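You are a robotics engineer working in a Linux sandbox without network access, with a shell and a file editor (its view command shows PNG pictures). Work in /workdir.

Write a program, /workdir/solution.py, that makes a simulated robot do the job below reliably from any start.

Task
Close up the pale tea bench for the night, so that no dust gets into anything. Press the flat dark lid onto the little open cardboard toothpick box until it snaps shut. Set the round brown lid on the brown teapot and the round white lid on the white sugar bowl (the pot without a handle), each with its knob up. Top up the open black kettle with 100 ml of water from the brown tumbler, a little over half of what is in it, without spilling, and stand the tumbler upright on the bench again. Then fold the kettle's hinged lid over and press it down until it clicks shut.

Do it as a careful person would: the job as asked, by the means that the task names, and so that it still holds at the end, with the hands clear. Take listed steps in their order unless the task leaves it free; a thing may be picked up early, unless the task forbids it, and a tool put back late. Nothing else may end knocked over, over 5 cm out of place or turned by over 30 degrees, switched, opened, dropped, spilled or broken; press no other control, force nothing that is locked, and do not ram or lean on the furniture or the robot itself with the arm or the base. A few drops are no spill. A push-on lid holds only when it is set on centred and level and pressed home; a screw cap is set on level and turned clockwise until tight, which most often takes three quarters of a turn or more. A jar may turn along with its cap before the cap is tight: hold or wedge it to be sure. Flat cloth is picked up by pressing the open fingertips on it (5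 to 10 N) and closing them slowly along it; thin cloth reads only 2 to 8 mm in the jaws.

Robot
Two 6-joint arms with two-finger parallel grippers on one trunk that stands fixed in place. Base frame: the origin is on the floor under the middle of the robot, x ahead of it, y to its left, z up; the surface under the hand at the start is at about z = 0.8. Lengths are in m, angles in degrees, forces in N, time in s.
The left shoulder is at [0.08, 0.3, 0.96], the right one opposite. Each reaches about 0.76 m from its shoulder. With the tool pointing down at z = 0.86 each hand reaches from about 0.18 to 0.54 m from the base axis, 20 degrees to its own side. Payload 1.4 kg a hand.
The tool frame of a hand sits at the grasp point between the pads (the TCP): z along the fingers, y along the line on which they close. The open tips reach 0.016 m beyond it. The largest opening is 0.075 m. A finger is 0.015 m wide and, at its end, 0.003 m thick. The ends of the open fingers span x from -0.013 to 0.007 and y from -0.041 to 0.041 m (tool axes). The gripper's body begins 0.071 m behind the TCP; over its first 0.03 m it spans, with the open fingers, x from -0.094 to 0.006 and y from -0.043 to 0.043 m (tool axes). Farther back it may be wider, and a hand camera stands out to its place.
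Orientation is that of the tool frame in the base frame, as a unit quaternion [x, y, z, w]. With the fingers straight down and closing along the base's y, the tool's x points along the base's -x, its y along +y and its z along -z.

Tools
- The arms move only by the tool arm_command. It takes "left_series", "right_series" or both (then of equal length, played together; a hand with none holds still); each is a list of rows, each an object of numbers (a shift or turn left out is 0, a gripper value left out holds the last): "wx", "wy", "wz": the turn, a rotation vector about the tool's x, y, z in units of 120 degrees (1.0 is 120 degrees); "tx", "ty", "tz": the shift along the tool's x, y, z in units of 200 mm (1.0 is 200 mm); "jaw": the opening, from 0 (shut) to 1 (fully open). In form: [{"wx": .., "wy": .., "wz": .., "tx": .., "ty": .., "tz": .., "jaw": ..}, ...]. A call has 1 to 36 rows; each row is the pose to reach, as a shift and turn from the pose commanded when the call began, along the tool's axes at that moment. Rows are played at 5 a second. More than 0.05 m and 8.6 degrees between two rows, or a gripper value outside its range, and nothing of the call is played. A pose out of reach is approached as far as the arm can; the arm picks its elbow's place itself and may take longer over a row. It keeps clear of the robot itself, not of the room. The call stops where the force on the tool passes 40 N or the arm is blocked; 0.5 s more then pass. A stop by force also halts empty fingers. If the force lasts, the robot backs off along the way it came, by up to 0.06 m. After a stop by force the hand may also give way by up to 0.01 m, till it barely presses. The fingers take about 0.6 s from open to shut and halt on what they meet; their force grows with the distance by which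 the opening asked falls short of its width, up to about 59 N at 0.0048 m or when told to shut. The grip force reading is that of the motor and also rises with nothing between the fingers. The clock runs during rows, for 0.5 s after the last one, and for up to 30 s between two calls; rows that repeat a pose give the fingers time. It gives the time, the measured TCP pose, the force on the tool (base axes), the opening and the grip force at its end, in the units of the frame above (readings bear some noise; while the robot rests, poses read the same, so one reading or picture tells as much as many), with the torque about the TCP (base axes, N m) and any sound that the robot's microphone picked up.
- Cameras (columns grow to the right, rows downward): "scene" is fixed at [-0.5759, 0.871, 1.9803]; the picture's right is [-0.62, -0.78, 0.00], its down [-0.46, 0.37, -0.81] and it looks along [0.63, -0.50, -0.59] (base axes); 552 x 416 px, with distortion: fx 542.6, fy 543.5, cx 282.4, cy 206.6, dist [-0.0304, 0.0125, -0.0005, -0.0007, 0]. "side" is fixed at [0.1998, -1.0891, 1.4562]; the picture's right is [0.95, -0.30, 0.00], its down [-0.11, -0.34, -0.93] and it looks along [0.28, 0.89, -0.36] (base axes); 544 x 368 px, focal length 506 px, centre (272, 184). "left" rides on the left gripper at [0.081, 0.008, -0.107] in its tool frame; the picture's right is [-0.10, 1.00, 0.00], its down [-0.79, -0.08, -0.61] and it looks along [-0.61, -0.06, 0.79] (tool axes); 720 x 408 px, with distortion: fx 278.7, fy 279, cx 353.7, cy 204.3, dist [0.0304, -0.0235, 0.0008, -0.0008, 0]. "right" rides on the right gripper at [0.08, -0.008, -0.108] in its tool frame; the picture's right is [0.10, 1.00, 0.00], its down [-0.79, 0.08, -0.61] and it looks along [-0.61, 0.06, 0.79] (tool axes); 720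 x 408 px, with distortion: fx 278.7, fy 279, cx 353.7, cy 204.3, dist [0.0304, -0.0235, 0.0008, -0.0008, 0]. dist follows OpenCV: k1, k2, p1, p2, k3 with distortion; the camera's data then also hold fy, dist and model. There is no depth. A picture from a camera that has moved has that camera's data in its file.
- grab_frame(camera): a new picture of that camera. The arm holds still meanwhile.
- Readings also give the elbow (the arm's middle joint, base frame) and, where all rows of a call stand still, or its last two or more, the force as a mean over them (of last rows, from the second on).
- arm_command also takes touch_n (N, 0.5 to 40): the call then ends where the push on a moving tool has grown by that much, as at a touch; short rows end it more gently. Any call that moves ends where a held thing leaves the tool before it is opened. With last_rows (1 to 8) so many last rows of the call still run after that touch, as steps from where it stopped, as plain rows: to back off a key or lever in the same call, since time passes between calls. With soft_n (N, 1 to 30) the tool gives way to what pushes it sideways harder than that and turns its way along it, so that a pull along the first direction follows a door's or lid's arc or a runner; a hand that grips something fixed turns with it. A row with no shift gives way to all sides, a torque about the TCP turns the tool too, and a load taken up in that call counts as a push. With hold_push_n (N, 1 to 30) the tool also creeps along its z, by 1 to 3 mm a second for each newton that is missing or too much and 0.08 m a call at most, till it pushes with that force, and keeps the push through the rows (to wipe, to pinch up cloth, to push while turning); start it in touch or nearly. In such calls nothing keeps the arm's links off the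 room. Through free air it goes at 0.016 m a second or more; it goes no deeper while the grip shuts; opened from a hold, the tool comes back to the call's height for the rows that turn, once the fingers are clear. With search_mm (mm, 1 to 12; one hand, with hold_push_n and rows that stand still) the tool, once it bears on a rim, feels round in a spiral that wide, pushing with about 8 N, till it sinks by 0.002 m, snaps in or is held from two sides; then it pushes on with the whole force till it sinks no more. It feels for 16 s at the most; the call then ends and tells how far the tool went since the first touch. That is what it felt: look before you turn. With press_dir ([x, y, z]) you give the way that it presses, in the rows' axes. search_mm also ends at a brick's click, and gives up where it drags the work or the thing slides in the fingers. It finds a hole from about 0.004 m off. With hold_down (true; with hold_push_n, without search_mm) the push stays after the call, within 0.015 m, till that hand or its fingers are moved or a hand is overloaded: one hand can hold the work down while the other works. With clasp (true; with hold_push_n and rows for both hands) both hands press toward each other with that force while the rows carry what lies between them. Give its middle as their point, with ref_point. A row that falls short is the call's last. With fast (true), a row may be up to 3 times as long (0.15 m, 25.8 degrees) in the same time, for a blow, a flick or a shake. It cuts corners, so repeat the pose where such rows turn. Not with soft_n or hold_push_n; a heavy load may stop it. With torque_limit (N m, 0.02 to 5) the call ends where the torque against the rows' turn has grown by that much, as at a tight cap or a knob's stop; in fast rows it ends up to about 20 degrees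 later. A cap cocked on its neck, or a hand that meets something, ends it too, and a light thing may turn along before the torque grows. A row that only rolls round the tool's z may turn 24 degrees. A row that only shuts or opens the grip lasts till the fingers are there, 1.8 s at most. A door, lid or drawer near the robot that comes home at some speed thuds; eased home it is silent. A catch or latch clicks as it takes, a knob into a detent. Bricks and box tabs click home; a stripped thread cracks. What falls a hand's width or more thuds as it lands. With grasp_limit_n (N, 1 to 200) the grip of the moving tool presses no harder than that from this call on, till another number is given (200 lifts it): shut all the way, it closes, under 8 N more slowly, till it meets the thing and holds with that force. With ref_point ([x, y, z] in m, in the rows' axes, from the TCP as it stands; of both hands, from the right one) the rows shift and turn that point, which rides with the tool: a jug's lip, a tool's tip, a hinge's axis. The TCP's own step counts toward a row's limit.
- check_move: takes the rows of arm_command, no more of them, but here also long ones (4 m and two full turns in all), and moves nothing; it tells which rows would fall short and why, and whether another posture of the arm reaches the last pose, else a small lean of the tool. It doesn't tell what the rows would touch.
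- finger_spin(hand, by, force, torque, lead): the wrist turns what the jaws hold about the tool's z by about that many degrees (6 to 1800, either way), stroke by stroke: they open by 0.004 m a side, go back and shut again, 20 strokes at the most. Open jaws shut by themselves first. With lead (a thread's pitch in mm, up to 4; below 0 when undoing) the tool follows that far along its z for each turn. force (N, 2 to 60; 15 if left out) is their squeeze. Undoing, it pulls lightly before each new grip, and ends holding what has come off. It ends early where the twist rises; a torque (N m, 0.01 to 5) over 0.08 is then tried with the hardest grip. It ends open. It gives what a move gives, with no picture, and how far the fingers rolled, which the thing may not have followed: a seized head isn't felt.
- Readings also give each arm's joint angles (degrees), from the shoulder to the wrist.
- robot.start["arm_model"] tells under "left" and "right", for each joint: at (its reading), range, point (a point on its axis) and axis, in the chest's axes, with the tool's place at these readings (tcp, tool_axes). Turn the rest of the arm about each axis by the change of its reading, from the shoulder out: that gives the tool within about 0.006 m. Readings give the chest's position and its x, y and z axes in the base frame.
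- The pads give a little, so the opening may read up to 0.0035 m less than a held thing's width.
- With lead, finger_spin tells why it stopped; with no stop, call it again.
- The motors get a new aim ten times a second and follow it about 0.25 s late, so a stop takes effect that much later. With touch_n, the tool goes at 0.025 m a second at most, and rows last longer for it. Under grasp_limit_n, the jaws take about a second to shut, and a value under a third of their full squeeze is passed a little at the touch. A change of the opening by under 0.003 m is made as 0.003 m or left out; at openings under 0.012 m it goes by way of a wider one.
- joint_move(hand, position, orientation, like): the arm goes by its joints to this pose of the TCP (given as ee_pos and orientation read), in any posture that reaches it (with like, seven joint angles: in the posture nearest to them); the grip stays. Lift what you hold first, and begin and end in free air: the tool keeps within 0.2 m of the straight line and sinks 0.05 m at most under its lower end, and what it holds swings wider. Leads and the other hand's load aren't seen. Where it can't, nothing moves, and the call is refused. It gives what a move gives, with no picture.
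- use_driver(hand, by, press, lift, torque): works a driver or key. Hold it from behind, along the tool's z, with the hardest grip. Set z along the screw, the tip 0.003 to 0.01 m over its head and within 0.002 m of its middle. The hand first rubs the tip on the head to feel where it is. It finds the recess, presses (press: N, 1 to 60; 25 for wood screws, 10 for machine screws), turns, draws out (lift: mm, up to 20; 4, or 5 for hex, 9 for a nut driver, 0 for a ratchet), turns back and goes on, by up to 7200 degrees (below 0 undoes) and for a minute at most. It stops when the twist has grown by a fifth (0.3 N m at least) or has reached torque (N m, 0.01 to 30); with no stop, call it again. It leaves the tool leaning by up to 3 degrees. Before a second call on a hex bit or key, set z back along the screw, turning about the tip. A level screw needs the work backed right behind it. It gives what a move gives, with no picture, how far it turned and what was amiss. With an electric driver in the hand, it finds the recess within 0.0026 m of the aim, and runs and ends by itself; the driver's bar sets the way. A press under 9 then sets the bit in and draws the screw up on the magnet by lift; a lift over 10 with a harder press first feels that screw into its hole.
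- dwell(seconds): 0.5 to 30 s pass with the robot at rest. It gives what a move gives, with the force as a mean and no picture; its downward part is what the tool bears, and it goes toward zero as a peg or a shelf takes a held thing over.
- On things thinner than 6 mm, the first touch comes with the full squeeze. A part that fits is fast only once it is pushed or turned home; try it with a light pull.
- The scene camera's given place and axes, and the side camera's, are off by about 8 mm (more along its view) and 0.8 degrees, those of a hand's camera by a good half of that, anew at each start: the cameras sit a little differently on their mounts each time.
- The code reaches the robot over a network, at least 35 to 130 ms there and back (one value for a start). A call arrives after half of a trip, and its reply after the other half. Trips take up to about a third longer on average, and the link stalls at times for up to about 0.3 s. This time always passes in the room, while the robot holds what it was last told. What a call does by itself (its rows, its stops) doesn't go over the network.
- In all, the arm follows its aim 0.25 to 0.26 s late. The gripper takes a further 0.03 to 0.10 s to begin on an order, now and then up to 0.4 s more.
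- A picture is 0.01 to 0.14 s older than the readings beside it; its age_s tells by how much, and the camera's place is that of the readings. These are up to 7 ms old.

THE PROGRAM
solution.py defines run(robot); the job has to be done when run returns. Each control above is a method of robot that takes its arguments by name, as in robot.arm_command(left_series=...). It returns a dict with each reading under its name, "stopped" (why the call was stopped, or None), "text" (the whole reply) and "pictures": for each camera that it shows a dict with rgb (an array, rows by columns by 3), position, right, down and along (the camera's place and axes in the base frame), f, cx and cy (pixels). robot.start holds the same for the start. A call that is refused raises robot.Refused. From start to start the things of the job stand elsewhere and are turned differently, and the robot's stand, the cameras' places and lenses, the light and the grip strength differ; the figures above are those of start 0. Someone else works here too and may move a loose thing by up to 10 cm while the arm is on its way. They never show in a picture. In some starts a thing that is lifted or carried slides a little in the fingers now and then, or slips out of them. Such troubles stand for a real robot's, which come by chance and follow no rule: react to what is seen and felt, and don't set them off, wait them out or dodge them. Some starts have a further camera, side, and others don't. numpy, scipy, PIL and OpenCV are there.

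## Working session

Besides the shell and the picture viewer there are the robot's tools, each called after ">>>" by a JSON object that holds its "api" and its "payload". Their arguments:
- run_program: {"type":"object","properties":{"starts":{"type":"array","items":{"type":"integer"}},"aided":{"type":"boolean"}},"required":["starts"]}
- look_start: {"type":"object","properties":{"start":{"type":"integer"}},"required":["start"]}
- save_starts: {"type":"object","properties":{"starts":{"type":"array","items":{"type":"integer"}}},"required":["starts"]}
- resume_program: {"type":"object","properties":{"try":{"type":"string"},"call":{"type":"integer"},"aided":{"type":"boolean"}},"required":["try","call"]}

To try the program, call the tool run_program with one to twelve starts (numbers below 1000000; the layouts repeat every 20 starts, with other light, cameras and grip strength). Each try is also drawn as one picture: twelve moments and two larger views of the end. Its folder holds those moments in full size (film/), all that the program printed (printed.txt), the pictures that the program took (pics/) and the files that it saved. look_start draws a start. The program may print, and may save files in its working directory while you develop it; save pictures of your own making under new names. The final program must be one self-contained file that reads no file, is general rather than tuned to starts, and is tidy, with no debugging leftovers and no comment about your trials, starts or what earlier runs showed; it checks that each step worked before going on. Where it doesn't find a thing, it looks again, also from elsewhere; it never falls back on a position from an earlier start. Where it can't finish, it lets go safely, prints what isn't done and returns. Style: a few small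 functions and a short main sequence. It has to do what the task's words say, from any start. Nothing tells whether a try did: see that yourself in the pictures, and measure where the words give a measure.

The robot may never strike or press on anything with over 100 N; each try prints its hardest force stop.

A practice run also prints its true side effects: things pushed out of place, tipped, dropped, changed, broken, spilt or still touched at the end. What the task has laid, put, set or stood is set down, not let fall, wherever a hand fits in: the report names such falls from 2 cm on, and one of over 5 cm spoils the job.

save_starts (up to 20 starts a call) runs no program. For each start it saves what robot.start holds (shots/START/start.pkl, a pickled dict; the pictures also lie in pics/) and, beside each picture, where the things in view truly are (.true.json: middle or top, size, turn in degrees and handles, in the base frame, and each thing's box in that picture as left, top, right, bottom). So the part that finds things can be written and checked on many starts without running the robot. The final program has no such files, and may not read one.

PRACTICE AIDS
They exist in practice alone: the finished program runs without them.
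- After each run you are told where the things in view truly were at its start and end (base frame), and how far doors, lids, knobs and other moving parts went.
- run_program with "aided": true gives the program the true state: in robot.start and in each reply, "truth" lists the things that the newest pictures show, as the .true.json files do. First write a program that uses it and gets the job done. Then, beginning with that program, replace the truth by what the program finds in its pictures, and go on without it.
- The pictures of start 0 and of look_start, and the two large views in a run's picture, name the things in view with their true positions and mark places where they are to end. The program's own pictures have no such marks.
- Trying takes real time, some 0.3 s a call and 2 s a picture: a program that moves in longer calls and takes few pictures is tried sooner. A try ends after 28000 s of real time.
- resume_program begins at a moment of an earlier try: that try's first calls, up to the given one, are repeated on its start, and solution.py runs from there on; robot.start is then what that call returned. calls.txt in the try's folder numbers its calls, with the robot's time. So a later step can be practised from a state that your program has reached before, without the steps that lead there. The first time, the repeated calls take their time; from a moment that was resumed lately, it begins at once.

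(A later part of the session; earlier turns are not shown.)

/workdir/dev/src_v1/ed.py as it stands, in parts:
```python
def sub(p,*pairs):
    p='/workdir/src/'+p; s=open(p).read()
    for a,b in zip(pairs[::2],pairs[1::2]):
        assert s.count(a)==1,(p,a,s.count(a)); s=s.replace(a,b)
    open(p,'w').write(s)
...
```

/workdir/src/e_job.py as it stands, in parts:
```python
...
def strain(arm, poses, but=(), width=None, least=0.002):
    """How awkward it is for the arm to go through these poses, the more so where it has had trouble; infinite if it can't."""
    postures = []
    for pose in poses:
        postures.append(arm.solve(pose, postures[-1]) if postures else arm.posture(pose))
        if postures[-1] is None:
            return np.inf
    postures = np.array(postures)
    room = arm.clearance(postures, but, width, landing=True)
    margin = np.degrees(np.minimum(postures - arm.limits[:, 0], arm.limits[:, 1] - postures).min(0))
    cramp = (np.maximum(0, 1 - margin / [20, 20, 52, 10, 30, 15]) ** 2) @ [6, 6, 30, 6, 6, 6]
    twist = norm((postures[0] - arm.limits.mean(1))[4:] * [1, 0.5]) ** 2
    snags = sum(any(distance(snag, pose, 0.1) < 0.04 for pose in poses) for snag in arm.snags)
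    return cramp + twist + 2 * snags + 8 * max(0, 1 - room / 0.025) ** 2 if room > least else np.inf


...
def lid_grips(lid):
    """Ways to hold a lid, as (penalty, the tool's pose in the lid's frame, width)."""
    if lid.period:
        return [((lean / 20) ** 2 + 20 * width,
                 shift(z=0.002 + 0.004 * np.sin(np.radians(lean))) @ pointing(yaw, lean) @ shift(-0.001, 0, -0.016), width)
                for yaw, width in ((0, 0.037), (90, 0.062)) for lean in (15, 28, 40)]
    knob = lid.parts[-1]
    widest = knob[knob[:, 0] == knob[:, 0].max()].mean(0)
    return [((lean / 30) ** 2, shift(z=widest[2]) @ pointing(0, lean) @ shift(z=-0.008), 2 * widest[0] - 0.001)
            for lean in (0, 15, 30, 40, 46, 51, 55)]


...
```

```bash
cd /workdir/src; cat e_pour.py; cat tap.py; cat mk.sh
```

```text
# ---------------------------------------------------------------- pouring

DOSE = 100
LIP = np.array([0, -0.033, 0.13])
TUMBLER_GRIP = shift(z=0.094) @ pointing(0, 70) @ shift(z=-0.007)


def bore(z):
    return 26 + 5.3 * z / 130


def content(level, angle=0.0):
    """The ml in the tumbler, tipped by angle, when the water crosses its axis at level (mm)."""
    z = np.arange(6.05, 130, 0.1)
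    cut = np.clip((level - z) / (bore(z) * np.tan(np.radians(angle)) + 0.05), -1, 1)
    return (bore(z) ** 2 * (np.arccos(-cut) + cut * np.sqrt(1 - cut ** 2))).sum() / 1e4


def angle_keeping(ml):
    """The tilt at which the tumbler holds this much, level with its lip."""
    angles = np.arange(89.0, 20, -1)
    return np.interp(ml, [content(130 - bore(130) * np.tan(np.radians(angle)), angle) for angle in angles], angles)


def pouring(kettle, heading, angle, inset=0.0):
    """The tumbler's pose with its lip over the kettle, and to one side of the lower finger."""
    lip = kettle.pose @ shift(-0.003, -0.018, np.interp(angle, [48, 78], [0.286, 0.248])) @ turn(Z, heading)
    return lip @ shift(y=np.interp(angle, [42, 48], [0.03, 0]) - inset) @ turn(X, angle) @ frame(-LIP) @ turn(Z, -17)


def mouth_views(arm, tumbler):
    """Poses from which the hand's camera looks down into the tumbler, the steepest first."""
    mouth = place(tumbler.pose, Z * 0.13)
    facing, views = turn(Z, arm.heading(mouth)), []
    for yaw, lean, roll in grid([-30, -15, 0, 15, 30], np.arange(0, 61, 10), [0, -60, 60, -80, 80, -100, 100]):
        turned = facing @ pointing(yaw, lean) @ turn(Z, roll)
        for eye in grid([0, -0.015, -0.03, -0.045], [0, -0.015, 0.015, -0.03, 0.03], [0.11, 0.14]):
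            x, y, depth = -place(facing, eye) @ (turned @ arm.mount)[:3, :3]
            if abs(x) < 0.85 * depth and -0.42 * depth < y < (0.1 if abs(x) > 0.7 * depth else -0.3) * depth:
                pose = shift(*mouth + place(facing, eye) - place(turned, arm.mount[:3, 3])) @ turned
                views.append((max(0.2, norm(eye[:2]) / eye[2]) + eye[2] + 0.2 * max(0, -y / depth - 0.2), pose))
    return (pose for _, pose in sorted(views, key=lambda view: view[0]) if strain(arm, [pose]) < 3.5)


def water_level(view, pose):
    """The height in mm of the water's edge, from its size beside that of the tumbler's mouth; or None."""
    mouth = [lathe((33.3, 130))]
    points, normals = view.outline([place(pose, mouth[0])])
    steps = grid(*[np.linspace(-0.012, 0.012, 25)] * 2, [-0.006, 0, 0.006])
    best = steps[view.contrast(view.project(points + steps[:, None]), normals, "red", 2).argmax()]
    rim = Fit(view, mouth, "red", 0.3, shift(*best) @ pose, spread(5, 0.01), swell=0.01)
    view.free = view.free * view.paint([place(rim.pose, lathe((30.5, 130)))], 0)
    levels = np.arange(10.0, 120)
    rings = [view.outline([place(rim.pose, lathe((bore(level), level)))]) for level in levels]
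    level = levels[np.argmax([view.contrast(view.project(points), normals, "water", 2) for points, normals in rings])]
    for _ in range(4):
        edge = Fit(view, [lathe((bore(level), level))], "water", 0.5, rim.pose, np.diag([1e-6, 1e-6, 1e-4, 1e-9, 1e-9, 1e-9]),
                   reaches=(4, 3), swell=0.01)
        level += edge.step[2] * 800
    return level if rim.good(0.7, 0.4) and edge.good(0.6, 0.4) else None


def measure_water(arm, tumbler):
    """The ml in the standing tumbler, by the middle one of three views."""
    def level_from(pose):
        arm.go(pose)
        return water_level(arm.picture(), tumbler.pose)

    arm.set_jaws(JAW)
    levels = list(islice(filter(None, map(level_from, islice(mouth_views(arm, tumbler), 0, 15, 3))), 3))
    if not levels:
        tumbler.sure = False
        raise Trouble("can't see the water in the tumbler")
    return content(np.median(levels))


def plan_pour(scene, tumbler, kettle):
    plans = []
    for arm in scene.arms:
        grips = [turn(Z, arm.heading(tumbler.pose[:3, 3]) + aside) for aside in (0, -15, 15, -30, 30)]
        tools = [frame(tumbler.pose[:3, 3]) @ facing @ TUMBLER_GRIP for facing in grips]
        cost, tool = cheapest((strain(arm, [tool, tool @ shift(z=-0.09), rise(tool, 0.22)], [tumbler]), tool) for tool in tools)
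        for heading in range(35, 71, 5):
            poses = [pouring(kettle, heading, angle, inset) @ TUMBLER_GRIP for angle, inset in ((42, 0), (55, 0), (70, 0.01), (80, 0.019))]
            plans.append((cost + strain(arm, poses, [tumbler]) + abs(heading - 50) / 20, (arm, tool, heading)))
    return best_plan(plans)


def check_rim(arm):
    """Sees from its rim how far the held tumbler has slid down in the fingers; with too little hold left, nothing is poured."""
    check_grip(arm)
    view, slides = arm.picture(steady=False), np.arange(-0.006, 0.036, 0.001)
    view.pose, view.free = arm.mount, view.unladen
    rims = view.project(place(arm.held, lathe((33.3, 130))[15:25] - Z * slides[:, None, None]))
    scores = sum(view.contrast(rims, np.array([0, 1]), "pink", width) for width in (2, 5))
    if scores.max() > max(4, scores[np.abs(slides) < 0.0025].max() + 3):
        arm.held = arm.held @ shift(z=-slides[scores.argmax()])
    if inv(arm.held)[2, 3] > TUMBLER_GRIP[2, 3] + 0.012:
        raise Trouble("the tumbler has slid in the fingers")


def pour(arm, kettle, heading, angle):
    """Tips the held tumbler over the kettle up to the angle, and brings it back upright. A thin flow creeps back along
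    the wall before it drips: so the pour begins briskly, and the lip goes farther in as the flow dies down."""
    tipped = lambda angle, inset=0.0: pouring(kettle, heading, angle, inset) @ inv(arm.held)
    high = rise(arm.pose, 0.19)
    arm.line(high, 0.6)
    check_rim(arm)
    arm.line(tipped(42), 0.5)
    try:
        arm.settle(tipped(42), 4, degrees=1, tries=3)
        arm.line(tipped(48), 0.3)
        for short in (6, 3.5, 2, 1, 0.4, 0, 0, 0):
            if short > 1:
                check_rim(arm)
            arm.line(tipped(angle - short, 0.019 - 0.002 * short), 1 if short > 5 else 0.3)
    finally:
        if arm.width > 0.006:
            arm.follow([tipped(55, 0.012), tipped(48), tipped(42)], 0.5)
            arm.line(high, 0.5)


def top_up(scene, tumbler, kettle):
    """Pours until the level has fallen by the dose. Some water lags behind the tilt; each pour tells how much."""
    lag, aim = 11.5, None
    for _ in range(4):
        left = measure_water(plan_pour(scene, tumbler, kettle)[0], tumbler)
        scene.full = scene.full or left
        if scene.full - left > DOSE - 10:
            return print(f"Poured {scene.full - left:.0f} ml into the kettle.")
        if "click" in scene.heard:
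            raise Trouble("the kettle's lid has fallen to")
        lag = lag if aim is None else (2 * lag + left - aim) / 3
        aim = scene.full - DOSE - lag
        arm, tool, heading = plan_pour(scene, tumbler, kettle)
        scene.state[tumbler.slot[2]] = np.arctan2(tool[1, 2], tool[0, 2])
        grasp(arm, tumbler, TUMBLER_GRIP, 0.065, 50, (0.09, 0.055))
        lift(arm, tumbler, 3.7 + left / 100)
        scene.look(arm, kettle)
        if not kettle.sure:
            raise Trouble("the kettle isn't where it was")
        pour(arm, kettle, heading, angle_keeping(aim))
        put_back(arm)
    raise Trouble("too little water comes out")


# ---------------------------------------------------------------- the kettle's lid

def plan_fold(scene, kettle):
    plans = []
    for arm in scene.arms:
        for yaw, lean in grid([60, 75, 90, 105], [70, 80, 88, 95]):
            grip = shift(-0.0746, 0, 0.022) @ pointing(yaw, lean) @ shift(-0.001, 0, -0.007)
            tools = [kettle.pose @ hinge(angle) @ grip for angle in np.linspace(scene.lid_angle, 0, 4)]
            cost = strain(arm, tools + [tools[0] @ shift(z=-0.07)], [kettle], 0.045)
            plans.append((cost + abs(yaw - 90) / 30 + (lean / 60) ** 2, (arm, grip)))
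    return best_plan(plans)


def shut_kettle(scene, kettle):
    """Folds the lid over by its knob and presses it down. If the knob isn't there, the lid may have fallen to."""
    arm, grip = plan_fold(scene, kettle)
    start = kettle.pose @ hinge(scene.lid_angle) @ grip @ shift(z=-0.07)
    arm.set_jaws(0.048)
    arm.go(start)
    arm.settle(start, 3, tries=3)
    scene.track(arm.picture(), arm, kettle.detail)
    try:
        close_on(arm, kettle, hinge(scene.lid_angle) @ grip, 0.021, 20)
    except Trouble:
        scene.swing_lid(OPEN - scene.lid_angle)
        raise
    arm.follow([kettle.pose @ hinge(angle) @ grip for angle in np.linspace(scene.lid_angle, 0, 12)], 0.35)
    scene.swing_lid(0)
    clicked = press(arm, "click", 24)
    let_go(arm, 0.07)
    if not clicked:
        raise Trouble("the kettle's lid isn't shut")


# ---------------------------------------------------------------- the job

STEPS = [("shut the toothpick box", shut_box, "box lid", "box"),
         ("set the lid on the teapot", set_lid, "teapot lid", "teapot"),
         ("set the lid on the sugar bowl", set_lid, "sugar lid", "sugar bowl"),
         ("top up the kettle", top_up, "tumbler", "kettle"),
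         ("shut the kettle", shut_kettle, "kettle")]


def withdraw(arm):
    """Empties the hand and takes it out of the way; what has fallen out of it is to be looked for again."""
    if arm.thing:
        arm.set_jaws(0)
        if arm.width < 0.006:
            arm.thing.sure, arm.thing.loose, arm.thing = False, True, None
            arm.set_jaws(0.04)
        else:
            with suppress(Trouble):
                arm.line(rise(arm.pose, 0.03), 0.5)
            put_back(arm)
    elif arm.shut:
        let_go(arm)
    arm.park()


def clear_hands(scene):
    for arm in scene.arms:
        withdraw(arm)


def persist(scene, step, *names):
    """Tries a step until it has worked; tells whether it has."""
    things = [scene.things[name] for name in names]
    for _ in range(4):
        try:
            clear_hands(scene)
            survey(scene, things)
            step(scene, *things)
            return True
        except Trouble as trouble:
            print("Trouble:", trouble)
            for arm in scene.arms:
                arm.snags.append(arm.pose)
            for thing in things:
                thing.sure = thing.sure and not thing.stands
    return False


def run(robot):
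    scene = Scene()
    for arm in [Arm(robot, scene, side) for side in ("left", "right")]:
        with suppress(Trouble):
            arm.calibrate()
    with suppress(Trouble):
        survey(scene, scene.things.values(), least=3)
    undone = [title for title, *step in STEPS if not persist(scene, *step)]
    persist(scene, clear_hands)
    print("Not done: " + "; ".join(undone) if undone else "The tea bench is closed up.")


# ---- DEV
import pickle, time, functools
LOG=[]; TRUTH={}; NOTE=[]
np.set_printoptions(precision=1,suppress=True,linewidth=160)
def tilt(pose):
    return np.degrees(np.arccos(np.clip(pose[2, 2], -1, 1)))


class Tap:
    def __init__(s,robot):
        s.r=robot; s.start=robot.start; s.Refused=robot.Refused; s.n=0; s.t=0; LOG.append(('start',{},robot.start))
    def __getattr__(s,name):
        f=getattr(s.r,name)
        def call(**kw):
            r=f(**kw); s.n+=1; s.t=r.get('time_s',s.t); q=dict(r)
            for t in r.get('truth',[]) or []: TRUTH[t['name']]=t
            if q.get('pictures'): q['pictures']={c:{**p,'rgb':cv2.imencode('.png',p['rgb'])[1]} for c,p in q['pictures'].items()}
            LOG.append((name,kw,q)); return r
        return call
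def mm(a,b): return gap(a,b)*np.r_[[1000]*3,[57.3]*3]
def note(*a): NOTE.append('%d t%.0f p%d '%(ROBOT.n,ROBOT.t,sum(e[0]=='grab_frame' for e in LOG))+' '.join(str(x) for x in a))
def spy(name,show):
    f=globals()[name]
    def g(*a,**k):
        h=getattr(a[0],'held',None)
        try: r=f(*a,**k)
        except Trouble as e: note(name,'TROUBLE',e); raise
        note(name,*show(a,r,h)); return r
    globals()[name]=g
spy('confirm',lambda a,r,h:(a[1].name,r,a[1].pose[:2,3]*1000))
spy('close_on',lambda a,r,h:(a[0].side,a[1].name,'w%.1f'%(a[0].width*1000),'lean%.0f'%(180-tilt(a[0].pose)),mm(a[1].pose@a[2],a[0].pose)))
spy('check_hold',lambda a,r,h:(r,mm(h,a[0].held),))
spy('check_rim',lambda a,r,h:(mm(h,a[0].held)[:3],))
spy('inspect',lambda a,r,h:())
spy('lower',lambda a,r,h:('%.1f'%(r*1000),mm(a[1],a[0].pose@a[0].held),a[0].force))
spy('hook_on',lambda a,r,h:('%.1f'%(r*1000),a[0].force))
spy('press',lambda a,r,h:(r,a[0].scene.heard))
spy('let_go',lambda a,r,h:())
spy('survey',lambda a,r,h:())
spy('measure_water',lambda a,r,h:('%.1f'%r,))
spy('pour',lambda a,r,h:(a[2],'%.1f'%a[3]))
_pic=Arm.picture
def _picture(arm,**k):
    v=_pic(arm,**k); sc=arm.scene
    LOG.append(('mark',{},dict(side=arm.side,state=sc.state.copy(),cov=sc.cov.astype('f4'),q=[a.q for a in sc.arms],w=[a.width for a in sc.arms],lash=[a.lash for a in sc.arms],mount=arm.mount,thing=arm.thing and arm.thing.name,held=arm.held,lid=sc.lid_angle,
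        flags={n:(t.stands,t.sure,t.loose,len(t.parts)) for n,t in sc.things.items()})))
    return v
Arm.picture=_picture
_run=run
def run(robot):
    global ROBOT
    ROBOT=Tap(robot)
    try: _run(ROBOT)
    finally: pickle.dump(LOG,open('log.pkl','wb')); open('notes.txt','w').write('\n'.join(NOTE)+'\n')
#!/bin/bash
cd /workdir/src; cat a_geo.py b_view.py c_scene.py d_arm.py $(ls e_*.py 2>/dev/null) > lib.py; cat lib.py "$@" > /workdir/solution.py; python3 -m py_compile /workdir/solution.py
```

```bash
cd /workdir/src; cat t83.py; echo ------; cat t82.py; echo -----; cat t6.py
```

```text
from t6 import *
for s in map(int,sys.argv[1:]):
    sc=world(s); T=sc.things; lid,box=T['box lid'],T['box']; print('layout',s)
    for a in sc.arms:
        room=lambda poses,but,w: a.clearance([a.posture(p) for p in poses],but,w,True)*1000
        for penalty,grip,w in lid_grips(lid):
            cost,g=cheapest((strain(a,[lid.pose@g,lid.pose@g@shift(z=-.06)],[lid],min(JAW,w+.024)),g) for g in[grip,turn(Z,180)@grip])
            if cost==np.inf: continue
            c2,seat=cheapest(seatings(a,lid,box,.013,g,w))
            if c2<np.inf: print(' ',a.side,'lean %.0f w %.0f pen %.1f pick %.1f seat %.1f sum %.1f'%(180-tilt(g),w*1000,penalty,cost,c2,penalty+cost+c2),'room %.0f %.0f'%(room([lid.pose@g],[lid],min(JAW,w+.024)),room([box.pose@seat@g],[lid,box],w+.015)))
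    a=sc.arms[0]; g=lid_grips(lid)[4][1]; seat=box.pose@best_plan(seatings(a,lid,box,.013,g,.062)); c,r,_=a.balls(a.posture(seat@g),.075)
    d={t.name:(t.distance(c)-r) for t in sc.standing([box,lid])}; k=min(d,key=lambda k:d[k].min()); print(k,(hand_balls(.075)[d[k].argmin()]*1000),c[d[k].argmin()]*1000)
------
"least clearance of the chosen plans on true layouts"
from t6 import *
for s in truth.starts():
    sc=world(s); T=sc.things; o=[]
    for l,b,h in(('box lid','box',.013),('teapot lid','teapot',.087),('sugar lid','sugar bowl',.058)):
        a,grip,w=plan_lid(sc,T[l],T[b],h); room=lambda poses,but,w: a.clearance([a.posture(p) for p in poses],but,w,True)*1000
        seat=T[b].pose@best_plan(seatings(a,T[l],T[b],h,grip,w)); x='%s %.0f %.0f'%(l[:3],room([T[l].pose@grip],[T[l]],min(JAW,w+.024)),room([seat@grip],[T[l],T[b]],w+.02))
        if b=='box':
            a.width=w; ways=[[seat@hooking(c,*stop)@grip for stop in HOOK] for c in grid([-1,1],[-1,1])]
            x+=' hook '+','.join('%.0f'%room(way,[T[l],T[b]],w) for way in sorted(ways,key=lambda way:strain(a,way,[T[l],T[b]],least=.006)) if all(a.posture(p) is not None for p in way)); a.width=JAW
        o.append(x); T[l].stands=False; cover(T[b],T[l],h)
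    a,tool,hd=plan_pour(sc,T['tumbler'],T['kettle']); o.append('tum %.0f pour %.0f'%(room([tool],[T['tumbler']],JAW),room([pouring(T['kettle'],hd,an,i)@TUMBLER_GRIP for an,i in((42,0),(55,0),(74,.019))],[T['tumbler']],.065)))
    print(s,*o,sep=' | ',flush=True)
-----
from t2 import *
def world(s):
    r=Fake(truth.start(s)); sc=Scene(); arms=[Arm(r,sc,x) for x in('left','right')]; setall(sc,truth.truth(s))
    for a in arms: a.q=a.solve(a.home)
    for t in sc.things.values(): t.sure=True
    return sc
if __name__=='__main__':
  for s in truth.starts():
    sc=world(s); T=sc.things; t0=time.time(); o=[]
    for l,b,h in(('box lid','box',.013),('teapot lid','teapot',.087),('sugar lid','sugar bowl',.058)):
        try: p=plan_lid(sc,T[l],T[b],h); o.append((p[0].side[0],round(180-tilt(p[1])),round(p[2]*1000))); T[l].stands=False; cover(T[b],T[l],h)
        except Trouble: o.append('FAIL')
    try: p=plan_pour(sc,T['tumbler'],T['kettle']); o.append((p[0].side[0],p[2],len(list(islice(mouth_views(p[0],T['tumbler']),9)))))
    except Trouble: o.append('FAIL')
    try: p=plan_fold(sc,T['kettle']); o.append((p[0].side[0],round(180-tilt(p[1])),round(np.degrees(np.arctan2(p[1][1,2],p[1][0,2])))))
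    except Trouble: o.append('FAIL')
    print(s,*o,round(time.time()-t0))
```

```bash
cd /workdir/src; cat > /tmp/p.py <<'E'
from ed import *
sub('e_job.py',"for lean in (15, 28, 40)]","for lean in (15, 22, 28, 34, 40)]")
E
PYTHONPATH=. python3 /tmp/p.py; ./mk.sh tap.py; export OMP_NUM_THREADS=1; python3 t83.py 4 0 16 18 14 2>&1 | tail -60
```

```text
layout 4
  left lean 40 w 37 pen 4.7 pick 8.7 seat 5.6 sum 19.0 room 5 6
  left lean 28 w 62 pen 3.2 pick 2.8 seat 5.7 sum 11.7 room 27 4
  left lean 34 w 62 pen 4.1 pick 6.0 seat 1.7 sum 11.8 room 32 14
  left lean 40 w 62 pen 5.2 pick 10.6 seat 0.5 sum 16.3 room 25 24
Traceback (most recent call last):
  File "/workdir/src/t83.py", line 11, in <module>
    a=sc.arms[0]; g=lid_grips(lid)[4][1]; seat=box.pose@best_plan(seatings(a,lid,box,.013,g,.062)); c,r,_=a.balls(a.posture(seat@g),.075)
                                                        ~~~~~~~~~^^^^^^^^^^^^^^^^^^^^^^^^^^^^^^^^^
  File "/workdir/src/lib.py", line 813, in best_plan
    raise Trouble("no way is within reach and clear of the other things")
lib.Trouble: no way is within reach and clear of the other things
```

```bash
cd /workdir/src; cat > /tmp/p.py <<'E'
from ed import *
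sub('e_job.py',"8 * max(0, 1 - room / 0.025) ** 2","14 * max(0, 1 - room / 0.025) ** 3")
E
PYTHONPATH=. python3 /tmp/p.py; ./mk.sh tap.py; sed -i '$d' t83.py; sed -i '$d' t83.py; export OMP_NUM_THREADS=1; python3 t83.py 4 0 16 18 14 2>&1 | tail -60
```

```text
layout 4
  left lean 40 w 37 pen 4.7 pick 10.7 seat 7.3 sum 22.7 room 5 6
  left lean 28 w 62 pen 3.2 pick 2.8 seat 8.2 sum 14.2 room 27 4
  left lean 34 w 62 pen 4.1 pick 6.0 seat 1.4 sum 11.5 room 32 14
  left lean 40 w 62 pen 5.2 pick 10.6 seat 0.4 sum 16.3 room 25 24
layout 0
  left lean 15 w 62 pen 1.8 pick 0.5 seat 3.4 sum 5.8 room 17 9
  left lean 22 w 62 pen 2.5 pick 0.6 seat 0.3 sum 3.4 room 21 18
  left lean 28 w 62 pen 3.2 pick 2.1 seat 0.1 sum 5.4 room 25 21
  left lean 34 w 62 pen 4.1 pick 4.9 seat 0.4 sum 9.5 room 28 29
  left lean 40 w 62 pen 5.2 pick 9.1 seat 1.9 sum 16.2 room 25 36
layout 16
  left lean 15 w 37 pen 1.3 pick 10.4 seat 0.5 sum 12.3 room 3 27
  left lean 22 w 37 pen 2.0 pick 10.6 seat 0.6 sum 13.2 room 3 29
  left lean 28 w 37 pen 2.7 pick 10.8 seat 0.7 sum 14.2 room 3 32
  left lean 34 w 37 pen 3.6 pick 11.0 seat 0.9 sum 15.5 room 3 33
  left lean 40 w 37 pen 4.7 pick 11.2 seat 1.4 sum 17.3 room 3 18
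  left lean 22 w 62 pen 2.5 pick 0.6 seat 0.3 sum 3.3 room 26 18
  left lean 28 w 62 pen 3.2 pick 2.1 seat 0.1 sum 5.4 room 32 20
  left lean 34 w 62 pen 4.1 pick 4.9 seat 0.2 sum 9.3 room 35 22
  left lean 40 w 62 pen 5.2 pick 9.1 seat 1.3 sum 15.6 room 25 27
layout 18
  left lean 34 w 37 pen 3.6 pick 13.6 seat 0.9 sum 18.1 room 2 33
  left lean 22 w 62 pen 2.5 pick 0.0 seat 1.0 sum 3.4 room 22 15
  left lean 28 w 62 pen 3.2 pick 0.2 seat 0.1 sum 3.6 room 26 20
  left lean 34 w 62 pen 4.1 pick 1.9 seat 0.1 sum 6.1 room 30 22
  left lean 40 w 62 pen 5.2 pick 5.1 seat 0.1 sum 10.4 room 25 22
layout 14
  left lean 15 w 37 pen 1.3 pick 1.3 seat 13.9 sum 16.5 room 15 2
  left lean 28 w 37 pen 2.7 pick 1.0 seat 8.9 sum 12.6 room 17 4
  left lean 22 w 62 pen 2.5 pick 0.1 seat 2.6 sum 5.1 room 33 11
  left lean 28 w 62 pen 3.2 pick 0.2 seat 0.1 sum 3.5 room 35 22
  left lean 34 w 62 pen 4.1 pick 1.2 seat 0.0 sum 5.4 room 35 28
  left lean 40 w 62 pen 5.2 pick 3.3 seat 0.1 sum 8.5 room 25 30
  right lean 28 w 62 pen 3.2 pick 0.4 seat 16.3 sum 19.9 room 36 22
  right lean 34 w 62 pen 4.1 pick 0.5 seat 2.3 sum 6.9 room 36 28
  right lean 40 w 62 pen 5.2 pick 0.6 seat 0.8 sum 6.6 room 25 30
```

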